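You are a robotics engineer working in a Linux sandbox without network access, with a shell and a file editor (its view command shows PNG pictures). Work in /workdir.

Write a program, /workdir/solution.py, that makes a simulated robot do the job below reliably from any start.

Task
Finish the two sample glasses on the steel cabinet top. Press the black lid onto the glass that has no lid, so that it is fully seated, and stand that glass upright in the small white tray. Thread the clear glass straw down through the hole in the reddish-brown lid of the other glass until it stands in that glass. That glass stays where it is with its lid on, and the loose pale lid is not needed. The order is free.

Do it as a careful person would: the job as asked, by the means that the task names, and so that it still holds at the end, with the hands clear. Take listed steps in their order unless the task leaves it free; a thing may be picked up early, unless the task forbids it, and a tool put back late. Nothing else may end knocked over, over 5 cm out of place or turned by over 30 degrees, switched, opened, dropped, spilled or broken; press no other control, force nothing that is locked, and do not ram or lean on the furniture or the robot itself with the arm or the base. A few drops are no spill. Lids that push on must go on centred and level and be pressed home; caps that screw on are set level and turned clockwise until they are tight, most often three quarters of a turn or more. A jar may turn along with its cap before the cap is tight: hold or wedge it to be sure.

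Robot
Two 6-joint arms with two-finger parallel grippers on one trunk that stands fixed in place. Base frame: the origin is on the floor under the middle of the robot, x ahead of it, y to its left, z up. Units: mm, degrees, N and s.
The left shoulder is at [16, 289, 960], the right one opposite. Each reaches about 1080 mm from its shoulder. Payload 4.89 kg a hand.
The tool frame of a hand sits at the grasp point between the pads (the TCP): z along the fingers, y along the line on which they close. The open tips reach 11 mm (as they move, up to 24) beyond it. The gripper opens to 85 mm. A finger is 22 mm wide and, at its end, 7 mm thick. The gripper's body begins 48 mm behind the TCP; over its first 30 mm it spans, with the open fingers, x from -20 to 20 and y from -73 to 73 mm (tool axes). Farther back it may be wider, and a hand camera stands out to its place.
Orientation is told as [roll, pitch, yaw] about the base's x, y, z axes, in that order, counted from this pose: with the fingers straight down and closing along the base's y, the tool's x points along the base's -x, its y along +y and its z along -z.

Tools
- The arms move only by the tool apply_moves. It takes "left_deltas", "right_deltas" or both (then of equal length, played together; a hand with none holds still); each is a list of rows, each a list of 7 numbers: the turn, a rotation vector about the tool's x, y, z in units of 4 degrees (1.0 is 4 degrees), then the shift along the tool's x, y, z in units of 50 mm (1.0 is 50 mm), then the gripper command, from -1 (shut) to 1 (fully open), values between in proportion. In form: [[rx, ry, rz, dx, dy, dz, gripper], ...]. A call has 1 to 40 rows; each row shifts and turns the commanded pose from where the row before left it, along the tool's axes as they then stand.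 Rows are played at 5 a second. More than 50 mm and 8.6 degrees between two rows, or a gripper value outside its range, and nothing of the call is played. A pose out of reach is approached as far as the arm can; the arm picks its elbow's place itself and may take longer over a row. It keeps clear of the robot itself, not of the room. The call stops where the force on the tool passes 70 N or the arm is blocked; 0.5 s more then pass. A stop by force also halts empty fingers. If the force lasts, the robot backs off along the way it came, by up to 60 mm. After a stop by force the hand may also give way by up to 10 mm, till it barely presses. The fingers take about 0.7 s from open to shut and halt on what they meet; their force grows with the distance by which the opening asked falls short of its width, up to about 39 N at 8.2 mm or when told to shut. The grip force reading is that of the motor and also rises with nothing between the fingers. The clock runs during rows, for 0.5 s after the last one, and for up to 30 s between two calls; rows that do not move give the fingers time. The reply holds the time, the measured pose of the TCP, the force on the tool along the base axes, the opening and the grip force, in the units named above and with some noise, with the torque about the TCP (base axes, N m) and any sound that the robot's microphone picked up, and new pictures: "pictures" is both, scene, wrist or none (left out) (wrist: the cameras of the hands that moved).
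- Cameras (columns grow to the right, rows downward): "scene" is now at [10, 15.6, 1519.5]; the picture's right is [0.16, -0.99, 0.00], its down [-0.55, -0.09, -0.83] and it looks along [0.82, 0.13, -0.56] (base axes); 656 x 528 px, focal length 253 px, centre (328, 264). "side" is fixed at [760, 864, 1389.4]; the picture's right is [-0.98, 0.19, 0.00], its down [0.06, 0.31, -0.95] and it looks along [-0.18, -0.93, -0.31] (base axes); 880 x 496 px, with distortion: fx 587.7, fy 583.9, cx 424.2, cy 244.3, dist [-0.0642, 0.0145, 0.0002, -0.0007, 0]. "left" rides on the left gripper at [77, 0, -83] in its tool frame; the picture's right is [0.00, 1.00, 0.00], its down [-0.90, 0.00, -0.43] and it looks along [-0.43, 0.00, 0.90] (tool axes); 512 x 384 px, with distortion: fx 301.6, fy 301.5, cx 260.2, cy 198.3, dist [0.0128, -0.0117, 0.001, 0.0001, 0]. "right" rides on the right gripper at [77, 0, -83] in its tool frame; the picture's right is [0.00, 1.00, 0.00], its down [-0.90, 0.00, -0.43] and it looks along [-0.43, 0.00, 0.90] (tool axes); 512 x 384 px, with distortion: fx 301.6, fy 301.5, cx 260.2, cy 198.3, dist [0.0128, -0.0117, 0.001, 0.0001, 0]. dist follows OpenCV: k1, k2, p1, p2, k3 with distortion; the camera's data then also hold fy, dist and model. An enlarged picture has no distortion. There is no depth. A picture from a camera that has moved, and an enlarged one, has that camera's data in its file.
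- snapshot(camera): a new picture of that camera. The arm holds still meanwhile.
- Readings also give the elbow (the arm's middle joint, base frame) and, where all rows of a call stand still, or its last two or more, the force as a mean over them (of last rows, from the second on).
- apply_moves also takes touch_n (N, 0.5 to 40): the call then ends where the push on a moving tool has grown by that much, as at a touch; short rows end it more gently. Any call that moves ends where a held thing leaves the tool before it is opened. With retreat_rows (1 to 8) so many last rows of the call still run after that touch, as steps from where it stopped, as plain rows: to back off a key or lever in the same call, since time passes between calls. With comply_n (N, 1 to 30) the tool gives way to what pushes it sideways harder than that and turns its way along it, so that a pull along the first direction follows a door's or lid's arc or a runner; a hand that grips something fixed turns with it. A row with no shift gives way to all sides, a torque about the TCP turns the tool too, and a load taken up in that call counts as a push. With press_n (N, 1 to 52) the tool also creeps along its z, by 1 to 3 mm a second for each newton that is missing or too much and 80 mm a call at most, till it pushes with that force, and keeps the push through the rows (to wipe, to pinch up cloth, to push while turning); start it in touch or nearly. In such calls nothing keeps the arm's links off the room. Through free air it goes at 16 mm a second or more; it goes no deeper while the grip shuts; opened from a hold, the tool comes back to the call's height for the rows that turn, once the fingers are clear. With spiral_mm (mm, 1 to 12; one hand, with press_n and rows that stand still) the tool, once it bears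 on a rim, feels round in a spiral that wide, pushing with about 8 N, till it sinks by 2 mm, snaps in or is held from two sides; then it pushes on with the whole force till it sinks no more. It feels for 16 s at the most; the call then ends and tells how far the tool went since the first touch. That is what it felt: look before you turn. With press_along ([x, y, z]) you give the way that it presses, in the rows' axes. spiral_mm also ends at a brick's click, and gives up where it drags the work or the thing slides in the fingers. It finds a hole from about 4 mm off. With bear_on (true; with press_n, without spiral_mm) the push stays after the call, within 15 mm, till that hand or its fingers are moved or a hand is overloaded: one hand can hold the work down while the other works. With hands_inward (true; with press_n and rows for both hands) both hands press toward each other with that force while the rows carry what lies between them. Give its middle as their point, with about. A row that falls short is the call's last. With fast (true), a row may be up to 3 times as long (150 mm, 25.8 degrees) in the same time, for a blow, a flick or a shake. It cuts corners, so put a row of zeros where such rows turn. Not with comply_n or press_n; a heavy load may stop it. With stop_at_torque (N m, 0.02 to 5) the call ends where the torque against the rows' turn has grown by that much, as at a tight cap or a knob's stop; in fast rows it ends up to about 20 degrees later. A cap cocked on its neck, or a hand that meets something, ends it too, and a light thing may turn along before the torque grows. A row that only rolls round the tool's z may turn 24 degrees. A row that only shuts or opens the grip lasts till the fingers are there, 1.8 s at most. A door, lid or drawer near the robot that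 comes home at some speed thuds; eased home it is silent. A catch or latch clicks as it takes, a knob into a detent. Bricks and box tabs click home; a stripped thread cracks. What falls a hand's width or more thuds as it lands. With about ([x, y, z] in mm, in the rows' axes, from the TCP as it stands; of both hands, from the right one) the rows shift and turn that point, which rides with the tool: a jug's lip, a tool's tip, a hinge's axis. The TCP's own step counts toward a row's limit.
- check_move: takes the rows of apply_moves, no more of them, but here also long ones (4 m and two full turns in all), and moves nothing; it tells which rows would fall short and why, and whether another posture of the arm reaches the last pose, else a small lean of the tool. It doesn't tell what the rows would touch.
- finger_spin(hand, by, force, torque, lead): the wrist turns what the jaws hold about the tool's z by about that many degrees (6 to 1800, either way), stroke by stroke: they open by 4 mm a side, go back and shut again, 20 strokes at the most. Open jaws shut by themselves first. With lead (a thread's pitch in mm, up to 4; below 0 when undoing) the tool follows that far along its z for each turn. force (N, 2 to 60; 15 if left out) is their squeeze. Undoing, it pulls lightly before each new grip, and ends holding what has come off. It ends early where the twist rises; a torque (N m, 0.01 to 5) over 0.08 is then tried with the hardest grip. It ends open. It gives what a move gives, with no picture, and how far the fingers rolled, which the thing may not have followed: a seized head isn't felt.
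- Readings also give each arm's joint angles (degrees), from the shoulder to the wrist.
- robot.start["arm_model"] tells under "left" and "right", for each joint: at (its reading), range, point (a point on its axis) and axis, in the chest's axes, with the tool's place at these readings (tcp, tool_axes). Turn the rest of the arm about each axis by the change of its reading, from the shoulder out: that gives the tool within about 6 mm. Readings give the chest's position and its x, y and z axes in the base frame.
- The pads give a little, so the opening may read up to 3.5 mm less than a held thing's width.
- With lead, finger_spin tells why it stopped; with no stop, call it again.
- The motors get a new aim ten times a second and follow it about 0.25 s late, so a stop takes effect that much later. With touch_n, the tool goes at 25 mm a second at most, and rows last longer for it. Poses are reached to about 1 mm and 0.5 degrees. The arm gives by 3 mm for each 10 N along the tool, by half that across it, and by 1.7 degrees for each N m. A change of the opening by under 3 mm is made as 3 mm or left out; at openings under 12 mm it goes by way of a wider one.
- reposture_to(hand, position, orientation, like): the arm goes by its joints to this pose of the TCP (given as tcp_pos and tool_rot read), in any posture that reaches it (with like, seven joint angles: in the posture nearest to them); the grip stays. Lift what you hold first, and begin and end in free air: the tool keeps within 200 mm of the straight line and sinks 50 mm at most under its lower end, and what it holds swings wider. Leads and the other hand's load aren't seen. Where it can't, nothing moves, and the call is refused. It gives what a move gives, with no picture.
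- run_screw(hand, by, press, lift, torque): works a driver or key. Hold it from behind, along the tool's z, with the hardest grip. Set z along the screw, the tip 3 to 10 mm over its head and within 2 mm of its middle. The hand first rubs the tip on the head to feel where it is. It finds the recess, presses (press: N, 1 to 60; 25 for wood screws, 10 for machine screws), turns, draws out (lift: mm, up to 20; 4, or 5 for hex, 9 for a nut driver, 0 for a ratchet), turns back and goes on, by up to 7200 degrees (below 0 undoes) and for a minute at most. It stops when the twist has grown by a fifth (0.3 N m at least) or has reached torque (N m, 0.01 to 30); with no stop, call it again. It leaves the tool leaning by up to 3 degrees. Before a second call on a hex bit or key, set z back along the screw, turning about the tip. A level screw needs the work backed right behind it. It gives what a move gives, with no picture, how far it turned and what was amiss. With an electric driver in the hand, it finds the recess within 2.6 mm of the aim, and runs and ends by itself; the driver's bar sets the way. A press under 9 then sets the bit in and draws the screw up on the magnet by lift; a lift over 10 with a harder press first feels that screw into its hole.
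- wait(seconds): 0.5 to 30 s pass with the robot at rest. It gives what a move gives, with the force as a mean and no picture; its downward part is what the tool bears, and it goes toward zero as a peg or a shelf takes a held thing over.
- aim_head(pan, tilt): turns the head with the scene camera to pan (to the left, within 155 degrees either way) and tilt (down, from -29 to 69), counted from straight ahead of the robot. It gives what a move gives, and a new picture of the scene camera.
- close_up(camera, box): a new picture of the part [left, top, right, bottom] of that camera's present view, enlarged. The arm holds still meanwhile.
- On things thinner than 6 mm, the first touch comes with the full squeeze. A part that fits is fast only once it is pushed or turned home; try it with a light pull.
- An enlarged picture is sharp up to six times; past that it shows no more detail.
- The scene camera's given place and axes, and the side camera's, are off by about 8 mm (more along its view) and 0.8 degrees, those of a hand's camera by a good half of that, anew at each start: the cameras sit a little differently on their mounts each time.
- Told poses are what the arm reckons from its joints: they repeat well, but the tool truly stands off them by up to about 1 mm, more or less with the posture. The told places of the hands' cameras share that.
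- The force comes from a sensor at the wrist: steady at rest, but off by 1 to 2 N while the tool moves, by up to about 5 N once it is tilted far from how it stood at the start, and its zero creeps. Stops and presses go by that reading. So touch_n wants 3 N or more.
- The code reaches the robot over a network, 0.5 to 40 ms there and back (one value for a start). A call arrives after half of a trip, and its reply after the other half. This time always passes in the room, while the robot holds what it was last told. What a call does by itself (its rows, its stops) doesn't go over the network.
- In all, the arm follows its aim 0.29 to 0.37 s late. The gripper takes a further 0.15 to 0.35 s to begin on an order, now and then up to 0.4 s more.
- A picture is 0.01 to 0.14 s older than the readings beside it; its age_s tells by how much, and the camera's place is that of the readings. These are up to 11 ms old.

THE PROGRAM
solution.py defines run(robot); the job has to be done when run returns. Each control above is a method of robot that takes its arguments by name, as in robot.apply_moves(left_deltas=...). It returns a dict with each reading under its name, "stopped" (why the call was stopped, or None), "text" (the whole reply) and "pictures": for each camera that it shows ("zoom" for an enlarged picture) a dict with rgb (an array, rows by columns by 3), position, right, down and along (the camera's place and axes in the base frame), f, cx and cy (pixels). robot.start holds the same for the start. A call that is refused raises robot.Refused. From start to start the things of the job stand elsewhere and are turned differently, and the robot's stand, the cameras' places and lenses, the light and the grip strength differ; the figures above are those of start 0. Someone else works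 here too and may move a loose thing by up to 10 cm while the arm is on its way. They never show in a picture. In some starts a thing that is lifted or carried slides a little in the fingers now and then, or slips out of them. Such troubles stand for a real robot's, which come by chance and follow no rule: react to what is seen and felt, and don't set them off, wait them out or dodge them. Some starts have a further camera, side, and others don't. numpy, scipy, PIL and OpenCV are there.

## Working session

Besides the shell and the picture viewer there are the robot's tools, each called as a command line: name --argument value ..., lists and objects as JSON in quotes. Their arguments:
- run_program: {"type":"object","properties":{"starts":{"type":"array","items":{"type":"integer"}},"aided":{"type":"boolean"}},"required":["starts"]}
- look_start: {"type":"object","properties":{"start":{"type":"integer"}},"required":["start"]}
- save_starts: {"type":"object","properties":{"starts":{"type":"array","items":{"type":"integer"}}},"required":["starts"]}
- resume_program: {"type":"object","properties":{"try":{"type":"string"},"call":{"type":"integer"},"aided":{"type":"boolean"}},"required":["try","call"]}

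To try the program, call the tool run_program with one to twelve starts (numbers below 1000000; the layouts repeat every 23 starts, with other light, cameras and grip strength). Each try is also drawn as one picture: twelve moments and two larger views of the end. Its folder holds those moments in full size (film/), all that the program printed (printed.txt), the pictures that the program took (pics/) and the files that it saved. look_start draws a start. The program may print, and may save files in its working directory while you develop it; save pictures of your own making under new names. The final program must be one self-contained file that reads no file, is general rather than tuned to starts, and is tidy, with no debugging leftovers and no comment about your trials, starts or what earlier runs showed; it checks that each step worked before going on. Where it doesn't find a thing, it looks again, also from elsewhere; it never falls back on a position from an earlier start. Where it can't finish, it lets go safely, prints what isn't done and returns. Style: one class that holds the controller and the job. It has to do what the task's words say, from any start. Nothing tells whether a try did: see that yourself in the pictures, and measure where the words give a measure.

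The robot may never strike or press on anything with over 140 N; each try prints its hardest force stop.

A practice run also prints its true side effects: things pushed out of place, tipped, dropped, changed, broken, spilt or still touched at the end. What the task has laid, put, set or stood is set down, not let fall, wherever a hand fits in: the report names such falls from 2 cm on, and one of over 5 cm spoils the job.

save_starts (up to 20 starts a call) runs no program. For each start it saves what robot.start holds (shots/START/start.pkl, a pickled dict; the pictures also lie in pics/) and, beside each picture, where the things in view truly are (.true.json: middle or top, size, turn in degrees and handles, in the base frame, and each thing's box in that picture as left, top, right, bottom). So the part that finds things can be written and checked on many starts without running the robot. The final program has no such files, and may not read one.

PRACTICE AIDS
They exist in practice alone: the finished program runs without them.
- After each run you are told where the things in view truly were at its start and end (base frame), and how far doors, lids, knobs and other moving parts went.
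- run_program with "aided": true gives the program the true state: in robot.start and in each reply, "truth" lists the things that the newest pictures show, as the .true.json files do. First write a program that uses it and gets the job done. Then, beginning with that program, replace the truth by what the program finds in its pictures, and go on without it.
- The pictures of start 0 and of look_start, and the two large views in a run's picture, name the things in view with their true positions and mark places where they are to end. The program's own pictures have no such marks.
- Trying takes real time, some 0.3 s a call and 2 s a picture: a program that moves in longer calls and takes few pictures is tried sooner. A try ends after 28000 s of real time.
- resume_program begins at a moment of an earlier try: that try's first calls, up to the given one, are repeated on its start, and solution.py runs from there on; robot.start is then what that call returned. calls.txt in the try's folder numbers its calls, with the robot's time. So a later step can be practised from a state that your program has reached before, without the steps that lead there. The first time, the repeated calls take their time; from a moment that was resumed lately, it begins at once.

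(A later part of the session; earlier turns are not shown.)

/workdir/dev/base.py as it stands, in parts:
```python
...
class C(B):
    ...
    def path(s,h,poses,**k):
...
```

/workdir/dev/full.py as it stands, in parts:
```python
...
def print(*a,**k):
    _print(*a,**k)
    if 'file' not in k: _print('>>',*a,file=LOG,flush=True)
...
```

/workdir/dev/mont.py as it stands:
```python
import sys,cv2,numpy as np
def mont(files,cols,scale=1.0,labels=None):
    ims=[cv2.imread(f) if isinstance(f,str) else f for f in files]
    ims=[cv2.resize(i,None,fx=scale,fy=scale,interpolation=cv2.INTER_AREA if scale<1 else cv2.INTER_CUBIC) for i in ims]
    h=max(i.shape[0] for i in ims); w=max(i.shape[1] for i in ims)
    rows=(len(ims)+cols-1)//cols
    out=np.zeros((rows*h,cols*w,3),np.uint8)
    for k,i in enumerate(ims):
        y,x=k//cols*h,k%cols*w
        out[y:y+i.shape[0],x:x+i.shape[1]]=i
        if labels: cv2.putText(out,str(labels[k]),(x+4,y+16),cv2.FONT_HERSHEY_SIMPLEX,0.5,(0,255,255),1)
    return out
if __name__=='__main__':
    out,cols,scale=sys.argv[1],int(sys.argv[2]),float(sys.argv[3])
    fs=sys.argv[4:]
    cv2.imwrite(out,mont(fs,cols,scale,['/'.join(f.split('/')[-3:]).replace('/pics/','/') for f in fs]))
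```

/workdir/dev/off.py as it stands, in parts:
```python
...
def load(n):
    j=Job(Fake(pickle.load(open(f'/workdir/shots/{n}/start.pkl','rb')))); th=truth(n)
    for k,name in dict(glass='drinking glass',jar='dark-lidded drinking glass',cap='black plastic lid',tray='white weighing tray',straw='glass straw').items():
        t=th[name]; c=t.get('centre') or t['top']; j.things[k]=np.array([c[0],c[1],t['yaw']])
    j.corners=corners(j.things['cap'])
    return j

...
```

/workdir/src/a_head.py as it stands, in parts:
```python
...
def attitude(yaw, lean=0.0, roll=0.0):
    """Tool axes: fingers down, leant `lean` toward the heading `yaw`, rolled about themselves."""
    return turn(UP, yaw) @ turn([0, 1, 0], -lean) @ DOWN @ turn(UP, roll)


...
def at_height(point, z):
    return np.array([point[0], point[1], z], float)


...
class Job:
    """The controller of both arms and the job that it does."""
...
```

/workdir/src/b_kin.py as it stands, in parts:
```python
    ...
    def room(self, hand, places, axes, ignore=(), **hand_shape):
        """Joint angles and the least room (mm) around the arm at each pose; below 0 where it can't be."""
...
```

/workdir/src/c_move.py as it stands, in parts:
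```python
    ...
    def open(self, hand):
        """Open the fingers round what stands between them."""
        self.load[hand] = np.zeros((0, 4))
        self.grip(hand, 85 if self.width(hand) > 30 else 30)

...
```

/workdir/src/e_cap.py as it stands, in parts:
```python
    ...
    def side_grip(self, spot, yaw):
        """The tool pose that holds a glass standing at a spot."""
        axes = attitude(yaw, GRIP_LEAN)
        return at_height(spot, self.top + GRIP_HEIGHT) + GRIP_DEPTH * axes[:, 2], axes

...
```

run_program --starts '[0,6]'

```text
start 0: the program ran to its end; ended at 883 s after 540 calls; force stops 0; side effects: none; picture: runs/109_start0/film.png
truly, at the start (base frame, mm): drinking glass middle [620.0, 218.0, 985.0], turned 93.0 degrees; white weighing tray top [831.0, 170.0, 913.0], turned -104.0 degrees; glass straw middle [578.0, -61.0, 915.0], turned 103.0 degrees; dark-lidded drinking glass middle [711.0, -165.0, 985.0], turned -178.0 degrees; black plastic lid middle [460.0, 35.0, 927.0], turned -45.0 degrees; dark bamboo lid middle [711.0, -165.0, 1058.0], turned -178.0 degrees
truly, at the end (base frame, mm): drinking glass middle [826.0, 158.0, 989.0], turned 56.0 degrees; white weighing tray top [831.0, 170.0, 913.0], turned -104.0 degrees; glass straw middle [711.0, -165.0, 1015.0], turned -5.0 degrees; dark-lidded drinking glass middle [711.0, -165.0, 985.0], turned -178.0 degrees
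truly, parts that move: top supply cabinet drawer slides from 0 (shut) to 475 (open) mm: 0 at the start, 0 to 0 on the way, 0 at the end; second supply cabinet drawer slides from 0 (shut) to 475 (open) mm: 0 at the start, 0 to 0 on the way, 0 at the end
cap_glass: the right hand finds no room to work
cap_glass: the right hand finds no room to work
cap_glass: the right hand finds no room to work
cap_glass: the right hand finds no room to work
cap_glass: the right hand finds no room to work
Not done: the black lid is not seated.

start 6: the program ran to its end; ended at 1001 s after 573 calls; force stops 0; side effects: none; picture: runs/109_start6/film.png
truly, at the start (base frame, mm): drinking glass middle [572.0, -67.0, 985.0], turned -12.0 degrees; white weighing tray top [905.0, 221.0, 913.0], turned -100.0 degrees; glass straw middle [653.0, -173.0, 915.0], turned -127.0 degrees; dark-lidded drinking glass middle [773.0, 104.0, 985.0], turned 108.0 degrees; black plastic lid middle [460.0, 36.0, 927.0], turned -45.0 degrees
truly, at the end (base frame, mm): drinking glass middle [902.0, 210.0, 989.0], turned 110.0 degrees; white weighing tray top [905.0, 221.0, 913.0], turned -100.0 degrees; glass straw middle [772.0, 104.0, 1015.0], turned 82.0 degrees; dark-lidded drinking glass middle [773.0, 104.0, 985.0], turned 108.0 degrees
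truly, parts that move: top supply cabinet drawer slides from 0 (shut) to 475 (open) mm: 0 at the start, 0 to 0 on the way, 0 at the end; second supply cabinet drawer slides from 0 (shut) to 475 (open) mm: 0 at the start, 0 to 0 on the way, 0 at the end
cap_glass: the right hand finds no room to work
cap_glass: the right hand finds no room to work
cap_glass: the right hand finds no room to work
cap_glass: the right hand finds no room to work
cap_glass: the right hand finds no room to work
stand_in_tray: the tray is out of sight
thread_straw: the load slipped out of the left hand
Not done: the black lid is not seated.
```

```bash
cd /workdir; for d in $(ls -d runs/*|tail -2); do echo $d; cat $d/log.txt | cut -c1-200; done
```

```text
runs/109_start0
  6 6s spot jar scene [ 719.33 -171.72 1063.  ] 0.41
  6 6s spot spare scene [887.12  41.93 923.  ] 0.23
  6 6s spot cap scene [464.73  27.15 933.  ] 0.35
  6 6s spot tray scene [824.77 165.98  76.  ] 0.82
  9 14s spot jar right [ 709.58 -165.97 1063.  ] 0.46
 48 77s calibrated [ 712.26 -165.72 1062.89] 0.85
 48 77s spot spare scene [882.06  47.71 920.89] 0.23
 48 77s spot cap scene [461.27  32.54 930.89] 0.36
 48 77s spot tray scene [829.12 169.93  77.  ] 0.83
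 48 77s spot glass scene [619.82 217.83 910.89] 0.55
 48 77s spot straw scene [581.58 -63.01 103.5 ] 0.21
 53 91s spot glass left [622.79 218.59 910.89] 0.69
 56 96s spot straw scene [340.42 -34.72  45.5 ] 0.2
 59 101s spot straw left [574.71 -56.89 103.  ] 0.9
 67 112s spot straw right [579.06 -61.22 102.  ] 1.27
 70 117s spot tray right [832.92 167.51  75.  ] 0.66
 73 123s spot cap right [458.34  33.52 940.89] 0.8
 78 131s spot glass left [618.84 215.55 910.89] 0.69
 82 138s side [11.64  2.53  0.  ] 0.4
 89 152s !! stopped in row 10 (left hand): the force on the tool changed by as much as was asked; the commanded pose now lies on the row's line, as far along as t
 89 152s stood 11.96 -0.99 [-0.5, -0.1, 0.2] [-0.1, -0.02, 0.1]
 94 160s spot glass right [580.97 157.91 910.89] 0.49
103 168s rim [ 580.58  157.34 1055.89] 0.35
106 174s rim [ 580.89  154.95 1055.89] 0.36
110 178s spot cap right [459.15  34.81 940.89] 0.61
120 194s held cap [-0.01  0.6  -5.  ] 0.04 74.8
>> cap_glass: the right hand finds no room to work
125 201s !! stopped in row 11 (right hand): the force on the tool changed by as much as was asked; the commanded pose now lies on the row's line, as far along as 
134 216s spot jar scene [ 713.6  -165.91 1060.89] 0.42
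134 216s spot spare scene [882.3   47.94 920.89] 0.24
134 216s spot cap scene [459.94  30.72 930.89] 0.36
134 216s spot glass scene [581.62 155.16 910.89] 0.6
134 216s spot tray scene [834.11 168.74  76.  ] 0.81
134 216s spot straw scene [338.43 -36.86  45.5 ] 0.2
140 229s spot straw right [578.56 -60.54 102.5 ] 1.3
143 234s spot tray right [832.84 167.65  75.  ] 0.65
146 241s spot cap right [456.78  31.71 940.89] 0.8
151 249s spot glass left [579.62 153.93 910.89] 0.73
155 255s side [ 15.59 -10.61   0.  ] 0.37
158 261s spot glass left [580.57 154.46 910.89] 0.73
162 267s side [ 15.4  -11.26   0.  ] 0.36
172 281s !! stopped in row 10 (left hand): the force on the tool changed by as much as was asked; the commanded pose now lies on the row's line, as far along as t
172 281s stood 11.56 -0.59 [-1.8, 0.3, 0.3] [0.06, -0.01, 0.2]
179 290s spot glass right [578.81 159.79 910.89] 0.49
185 297s rim [ 578.12  159.01 1055.89] 0.35
188 303s rim [ 578.32  157.14 1055.89] 0.31
192 308s spot cap right [457.78  32.68 940.89] 0.65
202 322s held cap [-3.77 -0.13 -5.  ] 0.12 74.8
>> cap_glass: the right hand finds no room to work
207 330s !! stopped in row 12 (right hand): the force on the tool changed by as much as was asked; the commanded pose now lies on the row's line, as far along as 
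216 345s spot jar scene [ 713.56 -165.91 1060.89] 0.42
216 345s spot spare scene [882.54  47.87 920.89] 0.24
216 345s spot cap scene [458.77  29.34 930.89] 0.35
216 345s spot glass scene [578.76 158.13 910.89] 0.59
216 345s spot tray scene [830.9  169.67  76.  ] 0.82
216 345s spot straw scene [342.2  -34.46  47.  ] 0.2
222 357s spot straw right [578.59 -59.97 102.5 ] 1.31
225 362s spot tray right [833.18 167.23  76.  ] 0.65
228 369s spot cap right [455.77  30.41 940.89] 0.8
233 377s spot glass left [578.35 156.11 910.89] 0.73
237 383s side [ 14.22 -10.62   0.  ] 0.36
240 388s spot glass left [577.64 156.22 910.89] 0.73
244 395s side [ 16.12 -11.35   0.  ] 0.36
252 408s !! stopped in row 10 (left hand): the force on the tool changed by as much as was asked; the commanded pose now lies on the row's line, as far along as t
252 408s stood 11.56 -0.59 [-0.5, -0.1, -0.2] [0.0, 0.0, 0.14]
257 416s spot glass right [579.18 159.26 910.89] 0.49
262 421s rim [ 578.72  158.41 1055.89] 0.35
265 428s rim [ 578.94  156.38 1055.89] 0.33
269 432s spot cap right [456.42  31.31 940.89] 0.63
277 446s held cap [-4.57 -0.03 -5.  ] 0.1 74.8
>> cap_glass: the right hand finds no room to work
282 454s !! stopped in row 12 (right hand): the force on the tool changed by as much as was asked; the commanded pose now lies on the row's line, as far along as 
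291 468s spot jar scene [ 713.57 -165.88 1060.89] 0.42
291 468s spot spare scene [882.41  47.91 920.89] 0.24
291 468s spot cap scene [457.38  28.9  930.89] 0.36
291 468s spot glass scene [578.86 156.83 910.89] 0.59
291 468s spot tray scene [831.87 169.38  75.  ] 0.82
291 468s spot straw scene [337.59 -35.87  45.  ] 0.16
297 480s spot straw right [578.7  -60.93 102.5 ] 1.28
300 485s spot tray right [832.87 167.6   75.  ] 0.65
303 492s spot cap right [453.99  29.69 940.89] 0.81
308 500s spot glass left [578.34 155.59 910.89] 0.73
312 506s side [ 14.52 -10.71   0.  ] 0.37
315 512s spot glass left [578.34 155.73 910.89] 0.72
319 519s side [ 15.52 -11.71   0.  ] 0.37
327 532s !! stopped in row 10 (left hand): the force on the tool changed by as much as was asked; the commanded pose now lies on the row's line, as far along as t
327 532s stood 11.66 -0.69 [-1.4, 0.1, -0.4] [-0.06, -0.07, 0.2]
333 540s spot glass right [578.93 160.35 910.89] 0.48
338 545s rim [ 578.35  159.51 1055.89] 0.35
341 551s rim [ 578.66  157.26 1055.89] 0.32
345 556s spot cap right [455.16  31.23 940.89] 0.64
352 568s held cap [-4.08 -0.3  -5.  ] 0.1 74.8
>> cap_glass: the right hand finds no room to work
357 576s !! stopped in row 12 (right hand): the force on the tool changed by as much as was asked; the commanded pose now lies on the row's line, as far along as 
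366 591s spot jar scene [ 713.54 -165.91 1060.89] 0.42
366 591s spot spare scene [882.33  47.93 920.89] 0.24
366 591s spot cap scene [455.53  27.48 930.89] 0.35
366 591s spot glass scene [579.72 157.83 910.89] 0.6
366 591s spot tray scene [832.29 169.16  75.  ] 0.82
366 591s spot straw scene [581.81 -63.68 102.5 ] 0.16
372 603s spot straw right [578.59 -60.14 102.5 ] 1.3
375 607s spot tray right [833.2  167.44  75.  ] 0.65
378 614s spot cap right [452.11  28.41 940.89] 0.8
384 622s spot glass left [578.04 156.69 910.89] 0.72
388 629s side [ 14.67 -10.49   0.  ] 0.38
391 635s spot glass left [578.1  156.55 910.89] 0.71
395 642s side [ 15.1  -10.94   0.  ] 0.36
402 653s !! stopped in row 10 (left hand): the force on the tool changed by as much as was asked; the commanded pose now lies on the row's line, as far along as t
402 653s stood 11.66 -0.69 [-0.8, -0.4, -0.4] [0.05, 0.0, 0.18]
407 661s spot glass right [578.47 160.06 910.89] 0.48
412 666s rim [ 577.87  159.11 1055.89] 0.36
415 672s rim [ 578.24  157.19 1055.89] 0.32
419 677s spot cap right [453.39  29.64 940.89] 0.62
429 692s held cap [-3.75 -0.1  -5.03] 0.09 74.8
>> cap_glass: the right hand finds no room to work
434 699s !! stopped in row 12 (right hand): the force on the tool changed by as much as was asked; the commanded pose now lies on the row's line, as far along as 
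443 714s spot jar scene [ 713.62 -165.93 1060.89] 0.42
443 714s spot spare scene [882.55  47.95 920.89] 0.24
443 714s spot cap scene [454.42  26.39 930.89] 0.36
443 714s spot glass scene [578.12 157.78 910.89] 0.59
443 714s spot tray scene [830.1  169.87  76.  ] 0.83
443 714s spot straw scene [333.06 -42.88  46.  ] 0.16
446 722s spot glass left [577.81 156.21 910.89] 0.72
450 729s side [ 14.96 -11.06   0.  ] 0.36
453 734s spot glass left [577.75 156.29 910.89] 0.72
457 741s side [ 15.4  -11.41   0.  ] 0.36
463 752s spot tray right [833.16 167.37  76.  ] 0.65
469 764s spot tray scene [818.04 160.49  74.  ] 0.58
472 769s spot tray right [826.34 159.47  77.  ] 0.53
478 777s spot tray scene [830.02 167.9   74.  ] 0.51
479 779s !! stopped in row 4 (left hand): the force on the tool changed by as much as was asked; the commanded pose now lies on the row's line, as far along as th
480 780s !! stopped in row 3 (left hand): the force on the tool changed by as much as was asked; the commanded pose now lies on the row's line, as far along as th
480 780s stood 0.0 20.61 [-1.9, 0.2, 0.3] [-0.05, -0.05, 0.09]
485 791s spot glass left [823.45 158.94 910.89] 0.61
485 791s in tray [1.16 2.7 ]
491 803s spot jar right [ 712.6  -165.47 1060.89] 0.45
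497 811s spot straw right [578.89 -60.89 102.  ] 1.29
504 829s !! stopped in row 17 (left hand): the force on the tool changed by as much as was asked; the commanded pose now lies on the row's line, as far along as t
505 830s pinch [ 0.51 -1.44  0.64]
510 839s tip scene [ 2.03 -0.52 -0.  ] [ 9.11 -3.25 12.  ] 0.57
513 843s tip right [ 0.01 -0.9  -0.  ] [ 6.01  3.36 12.  ] 0.75
513 843s offset [ 0.7  -1.09 17.22] 0.25
521 849s tip scene [ 2.05 -0.59  0.  ] [-1.69  0.63 12.  ] 0.68
522 849s tip right [-0.01 -0.86  0.  ] [-0.35 -0.49 12.  ] 0.72
522 849s offset [ 0.44  0.2  10.91] 0.16
531 860s entered [ 0.  0. -1.] 131.01 183.53
533 870s !! stopped in row 16 (left hand): the force on the tool changed by as much as was asked; the commanded pose now lies on the row's line, as far along as t
533 870s short -3.39
>> Not done: the black lid is not seated.
runs/109_start6
  6 6s spot jar scene [ 795.42  118.26 1063.  ] 0.41
  6 6s spot spare scene [894.98  55.11 923.  ] 0.21
  6 6s spot cap scene [474.9   46.67 933.  ] 0.35
  6 6s spot tray scene [915.65 235.05  78.  ] 0.74
  9 14s spot jar right [ 778.42  101.26 1063.  ] 0.41
 47 68s calibrated [ 772.84  103.95 1066.18] 0.41
 47 68s spot spare scene [876.76  40.61 924.18] 0.22
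 47 68s spot cap scene [461.67  32.2  934.18] 0.35
 47 68s spot tray scene [902.36 214.49  80.  ] 0.75
 47 68s spot glass scene [572.39 -69.41 914.18] 0.53
 47 68s spot straw scene [ 620.9  -224.46   56.  ] 0.7
 52 82s spot glass left [571.82 -68.12 914.18] 0.84
 60 92s spot straw right [ 648.55 -176.44   53.  ] 0.79
 66 101s spot straw right [ 649.86 -174.68   53.5 ] 0.75
 69 108s spot tray right [905.07 219.4   79.  ] 0.77
 72 114s spot cap right [460.42  35.44 944.18] 0.81
 77 123s spot glass left [572.02 -67.88 914.18] 0.85
 81 130s side [10.41 -0.52  0.  ] 0.47
 89 143s !! stopped in row 9 (left hand): the force on the tool changed by as much as was asked; the commanded pose now lies on the row's line, as far along as th
 89 143s stood 8.85 2.12 [1.2, -1.8, 1.0] [0.21, 0.11, 0.13]
 96 153s spot glass right [601.29 -79.89 914.18] 0.52
101 158s rim [ 599.56  -80.13 1059.18] 0.34
104 165s rim [ 600.73  -77.92 1059.18] 0.4
>> cap_glass: the right hand finds no room to work
112 178s spot jar scene [ 774.94  104.03 1064.18] 0.43
112 178s spot spare scene [876.86  41.05 924.18] 0.22
112 178s spot cap scene [461.59  32.48 934.18] 0.35
112 178s spot glass scene [604.4  -82.35 914.18] 0.48
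112 178s spot tray scene [893.17 216.61  79.  ] 0.74
112 178s spot straw scene [ 618.03 -228.7    54.  ] 0.44
118 189s spot straw right [ 648.12 -177.15   52.5 ] 0.79
124 198s spot straw right [ 646.73 -179.44   53.  ] 0.74
127 204s spot tray right [904.64 219.42  80.  ] 0.77
130 211s spot cap right [460.24  35.4  944.18] 0.81
135 219s spot glass left [599.68 -80.19 914.18] 0.83
139 227s side [ 3.69 -7.75  0.  ] 0.46
147 241s !! stopped in row 11 (left hand): the force on the tool changed by as much as was asked; the commanded pose now lies on the row's line, as far along as t
147 241s stood 11.35 -0.38 [1.3, -1.1, 1.2] [0.23, 0.04, 0.0]
152 249s spot glass right [600.99 -80.52 914.18] 0.48
157 255s rim [ 600.13  -80.09 1059.18] 0.35
160 261s rim [ 601.29  -78.2  1059.18] 0.31
>> cap_glass: the right hand finds no room to work
168 274s spot jar scene [ 774.88  103.97 1064.18] 0.43
168 274s spot spare scene [876.79  41.01 924.18] 0.22
168 274s spot cap scene [461.67  32.4  934.18] 0.35
168 274s spot glass scene [605.16 -82.12 914.18] 0.49
168 274s spot tray scene [902.25 214.98  79.  ] 0.73
168 274s spot straw scene [ 617.98 -228.66   54.  ] 0.48
174 285s spot straw right [ 646.49 -178.8    53.  ] 0.78
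180 295s spot straw right [ 651.74 -172.73   53.  ] 0.71
184 302s spot tray right [905.17 219.58  79.  ] 0.77
187 309s spot cap right [460.04  35.56 944.18] 0.82
196 321s spot glass left [600.27 -79.88 914.18] 0.84
200 328s side [ 3.58 -7.87  0.  ] 0.46
208 343s !! stopped in row 11 (left hand): the force on the tool changed by as much as was asked; the commanded pose now lies on the row's line, as far along as t
208 343s stood 11.85 -0.88 [1.4, -1.6, 0.9] [0.18, 0.0, 0.07]
215 352s spot glass right [601.73 -80.24 914.18] 0.48
220 358s rim [ 600.64  -80.08 1059.18] 0.36
223 364s rim [ 601.63  -77.86 1059.18] 0.3
>> cap_glass: the right hand finds no room to work
232 378s spot jar scene [ 774.85  103.98 1064.18] 0.43
232 378s spot spare scene [876.44  41.05 924.18] 0.22
232 378s spot cap scene [461.62  32.46 934.18] 0.35
232 378s spot glass scene [605.93 -81.78 914.18] 0.47
232 378s spot tray scene [893.11 216.54  79.  ] 0.73
232 378s spot straw scene [ 617.98 -228.67   54.  ] 0.48
238 389s spot straw right [ 648.61 -175.49   53.5 ] 0.74
244 398s spot straw right [ 651.18 -173.48   53.  ] 0.69
251 408s spot tray right [904.5  219.48  80.  ] 0.78
254 415s spot cap right [460.23  35.55 944.18] 0.81
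261 425s spot glass left [600.79 -79.82 914.18] 0.83
265 433s side [ 3.54 -8.15  0.  ] 0.44
273 447s !! stopped in row 11 (left hand): the force on the tool changed by as much as was asked; the commanded pose now lies on the row's line, as far along as t
273 447s stood 11.85 -0.88 [1.5, -1.6, 1.2] [0.26, 0.14, 0.04]
278 455s spot glass right [600.78 -83.28 914.18] 0.48
283 460s rim [ 598.71  -81.79 1059.18] 0.37
286 466s rim [ 599.76  -79.27 1059.18] 0.27
>> cap_glass: the right hand finds no room to work
294 480s spot jar scene [ 774.67  103.99 1064.18] 0.43
294 480s spot spare scene [876.69  41.16 924.18] 0.22
294 480s spot cap scene [461.64  32.46 934.18] 0.35
294 480s spot glass scene [604.02 -83.37 914.18] 0.49
294 480s spot tray scene [894.26 222.9   80.  ] 0.73
294 480s spot straw scene [ 613.36 -234.37   53.5 ] 0.45
300 491s spot straw right [ 648.56 -176.74   52.5 ] 0.77
306 500s spot straw right [ 648.27 -177.16   53.  ] 0.73
309 506s spot tray right [904.42 219.64  80.  ] 0.77
312 513s spot cap right [460.24  35.65 944.18] 0.82
317 522s spot glass left [599.08 -81.47 914.18] 0.84
321 529s side [ 3.09 -7.5   0.  ] 0.46
328 543s !! stopped in row 11 (left hand): the force on the tool changed by as much as was asked; the commanded pose now lies on the row's line, as far along as t
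328 543s stood 12.05 -1.08 [1.9, -2.1, 1.3] [0.22, 0.1, 0.04]
333 551s spot glass right [601.08 -83.14 914.18] 0.48
342 560s rim [ 598.64  -81.5  1059.18] 0.36
345 568s rim [ 599.58  -79.06 1059.18] 0.27
>> cap_glass: the right hand finds no room to work
354 582s spot jar scene [ 775.01  104.01 1064.18] 0.43
354 582s spot spare scene [876.97  41.34 924.18] 0.22
354 582s spot cap scene [461.67  32.47 934.18] 0.35
354 582s spot glass scene [603.37 -83.68 914.18] 0.48
354 582s spot tray scene [902.42 214.79  80.  ] 0.73
354 582s spot straw scene [ 613.59 -234.55   53.5 ] 0.48
358 592s spot glass left [598.77 -81.08 914.18] 0.84
362 600s side [ 3.54 -8.61  0.  ] 0.43
371 615s spot tray right [904.67 219.31  79.  ] 0.77
377 630s spot tray scene [892.28 223.8   81.  ] 0.56
380 636s spot tray right [901.9  209.01  80.  ] 0.48
386 644s spot tray scene [895.41 223.62  80.  ] 0.54
389 650s spot tray right [904.09 219.56  81.  ] 0.4
>> stand_in_tray: the tray is out of sight
393 662s !! stopped in row 11 (left hand): the force on the tool changed by as much as was asked; the commanded pose now lies on the row's line, as far along as t
401 676s spot jar scene [ 774.93  104.11 1064.18] 0.43
401 676s spot spare scene [876.52  41.11 924.18] 0.22
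401 676s spot glass scene [603.67 -83.81 914.18] 0.51
401 676s spot tray scene [893.16 216.55  79.  ] 0.73
401 676s spot straw scene [ 615.28 -231.9    53.5 ] 0.48
404 684s spot glass left [599.37 -81.92 914.18] 0.84
408 692s side [ 3.61 -7.45  0.  ] 0.47
414 704s spot tray right [904.28 219.33  79.  ] 0.72
420 720s spot tray scene [892.5  223.78  81.  ] 0.55
423 726s spot tray right [901.83 208.55  80.  ] 0.47
430 735s spot tray scene [903.81 219.79  79.  ] 0.54
432 739s !! stopped in row 10 (left hand): the force on the tool changed by as much as was asked; the commanded pose now lies on the row's line, as far along as t
432 739s stood 9.45 3.52 [1.5, -2.1, 1.2] [0.22, 0.0, 0.2]
437 749s spot glass left [904.73 208.97 914.18] 0.66
437 749s in tray [0.92 2.78]
445 764s spot jar right [ 772.98  103.87 1064.18] 0.42
452 786s spot straw right [ 659.39 -163.94   52.5 ] 0.34
455 793s spot straw scene [ 658.21 -172.96   54.5 ] 0.74
461 802s spot straw right [ 650.98 -174.42   53.  ] 0.77
468 818s !! stopped in row 16 (left hand): the force on the tool changed by as much as was asked; the commanded pose now lies on the row's line, as far along as t
469 819s pinch [-1.04  0.98 -0.34]
471 822s !! stopped in row 5 (left hand): the held thing left the tool; the commanded pose is now the measured one
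>> thread_straw: the load slipped out of the left hand
474 828s spot jar scene [ 774.92  104.02 1064.18] 0.43
474 828s spot spare scene [876.75  41.16 924.18] 0.22
474 828s spot glass scene [915.52 212.5  914.18] 0.4
474 828s spot tray scene [671.89 453.34 136.  ] 0.48
474 828s spot straw scene [ 653.54 -175.3    54.5 ] 0.93
481 842s spot jar right [ 772.5   104.75 1064.18] 0.42
489 868s spot straw right [ 647.84 -175.66   54.  ] 0.28
493 876s spot straw scene [ 653.51 -175.37   54.5 ] 0.9
499 884s spot straw right [ 649.49 -173.13   53.5 ] 0.88
506 901s !! stopped in row 17 (left hand): the force on the tool changed by as much as was asked; the commanded pose now lies on the row's line, as far along as t
507 902s pinch [-0.21 -0.5  -0.64]
512 913s tip scene [ 3.1  -0.19 -0.  ] [10.72  3.03 12.  ] 0.33
516 918s tip right [ 0.37 -0.1   0.  ] [-0.23  7.81 12.  ] 0.46
519 926s tip right [ 0.41 -1.06 -0.  ] [ 3.71  1.24 12.  ] 0.59
519 926s offset [-1.4   1.14 17.57] 0.14
528 933s tip scene [ 3.43 -0.44 -0.  ] [-0.85 -0.3  12.  ] 0.58
529 933s tip right [ 0.59 -1.05  0.  ] [-0.93 -0.36 12.  ] 0.54
533 943s tip right [ 0.1  -0.17 -0.  ] [-0.18 -0.66 12.  ] 0.51
533 943s offset [-0.19 -0.27 11.5 ] 0.22
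542 953s !! stopped in row 6 (left hand): the force on the tool changed by as much as was asked; the commanded pose now lies on the row's line, as far along as th
542 953s bump [ 0.31 -0.11  0.04]
545 955s tip scene [ 3.42 -0.32 -0.  ] [-1.87 -0.53 12.  ] 0.55
546 955s tip right [ 0.29  0.38 -0.  ] [-0.16 -1.71 12.  ] 0.5
546 955s offset [ 0.14 -0.4  10.75] 0.2
550 960s !! stopped in row 6 (left hand): the force on the tool changed by as much as was asked; the commanded pose now lies on the row's line, as far along as th
550 960s bump [-0.45  0.6  -0.45]
560 968s tip scene [ 3.43 -0.29  0.  ] [-1.55  0.44 12.  ] 0.59
561 968s tip right [ 0.13 -0.24 -0.  ] [-0.76  0.12 12.  ] 0.53
561 968s offset [-0.67  0.55 11.51] 0.01
564 975s entered [-0.01  0.   -1.  ] 131.71 180.73
566 986s !! stopped in row 16 (left hand): the force on the tool changed by as much as was asked; the commanded pose now lies on the row's line, as far along as t
566 986s short -3.65
>> Not done: the black lid is not seated.
```

```bash
cd /workdir; ls runs/109_start0/pics | sed -n '1,40p' | tr '\n' ' '; grep -n close_up runs/109_start0/calls.txt | sed -n '22,34p' | tr '\n' ' '
cat > dev/p2.py <<'E'
import sys,time; sys.path.insert(0,'/workdir/dev')
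from off import *
j=load(0); j.surveyed=True; del j.things['glass'], j.things['cap']
spot=np.array([520,100,911.])
for ly in (-75,-45,-15):
    lp=j.side_grip(spot,ly); old=Job.pose; j.pose=lambda h:lp if h=='left' else old(j,h); j.state['left_grip_width']=68; j.state['right_grip_width']=75
    print(ly,[(y,round(j.room('right',at_height(spot,1059+32),attitude(y))[1][0])) for y in range(-150,181,30)])
E
python dev/p2.py
```

```text
000_left.json 000_left.png 000_right.json 000_right.png 000_scene.json 000_scene.png 000_side.json 000_side.png 001_scene.json 001_scene.png 006_zoom.json 006_zoom.png 011_zoom.json 011_zoom.png 018_zoom.json 018_zoom.png 019_zoom.json 019_zoom.png 022_zoom.json 022_zoom.png 025_zoom.json 025_zoom.png 026_zoom.json 026_zoom.png 030_zoom.json 030_zoom.png 034_zoom.json 034_zoom.png 040_zoom.json 040_zoom.png 041_zoom.json 041_zoom.png 044_zoom.json 044_zoom.png 048_zoom.json 048_zoom.png 049_zoom.json 049_zoom.png 053_zoom.json 053_zoom.png 70:70 116.9 s close_up 73:73 123.4 s close_up 78:78 131.4 s close_up 82:82 138.2 s close_up 94:94 159.5 s close_up 103:103 167.9 s close_up 106:106 174.0 s close_up 110:110 178.5 s close_up 120:120 193.6 s close_up 134:134 216.1 s close_up 137:137 224.6 s close_up 140:140 229.0 s close_up 143:143 233.8 s close_up -75 [(-150, -5), (-120, 6), (-90, 24), (-60, 24), (-30, 6), (0, -5), (30, -5), (60, 6), (90, 24), (120, 24), (150, 6), (180, -5)]
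-45 [(-150, -5), (-120, -5), (-90, 6), (-60, 24), (-30, 24), (0, 6), (30, -5), (60, -5), (90, 6), (120, 24), (150, 24), (180, 6)]
-15 [(-150, -3), (-120, -5), (-90, -5), (-60, 6), (-30, 24), (0, 24), (30, 6), (60, -5), (90, -5), (120, 6), (150, 24), (180, 24)]
```

```bash
cd /workdir; python - <<'E'
import glob,sys,json; sys.path.insert(0,'dev')
from mont import mont
import cv2
fs=sorted(glob.glob('runs/109_start0/pics/*_zoom.png')); calls=[l.split() for l in open('runs/109_start0/calls.txt') if 'close_up' in l]
m={int(c[0]):f for c,f in zip(calls,fs)}
ks=[82,94,103,106,110,120,469,472]
cv2.imwrite('/tmp/m1.png',mont([cv2.resize(cv2.imread(m[k]),(512,384)) for k in ks],4,.95,ks))
E
cat > dev/pic.py <<'E'
import glob,sys,cv2; sys.path.insert(0,'/workdir/dev')
from mont import mont
# pic.py run:call,call ... 
ims=[];lab=[]
for a in sys.argv[1:]:
    r,ks=a.split(':'); d=glob.glob(f'/workdir/runs/{r}')[0]
    fs=sorted(glob.glob(d+'/pics/*_zoom.png')); calls=[l.split() for l in open(d+'/calls.txt') if 'close_up' in l][-len(fs):]
    m={int(c[0]):f for c,f in zip(calls,fs)}
    for k in map(int,ks.split(',')):
        k=max(x for x in m if x<=k); ims.append(cv2.resize(cv2.imread(m[k]),(512,384))); lab.append(f'{r} {k}')
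cv2.imwrite('/tmp/m1.png',mont(ims,min(4,len(ims)),.95,lab))
E
```

```text
(no output)
```

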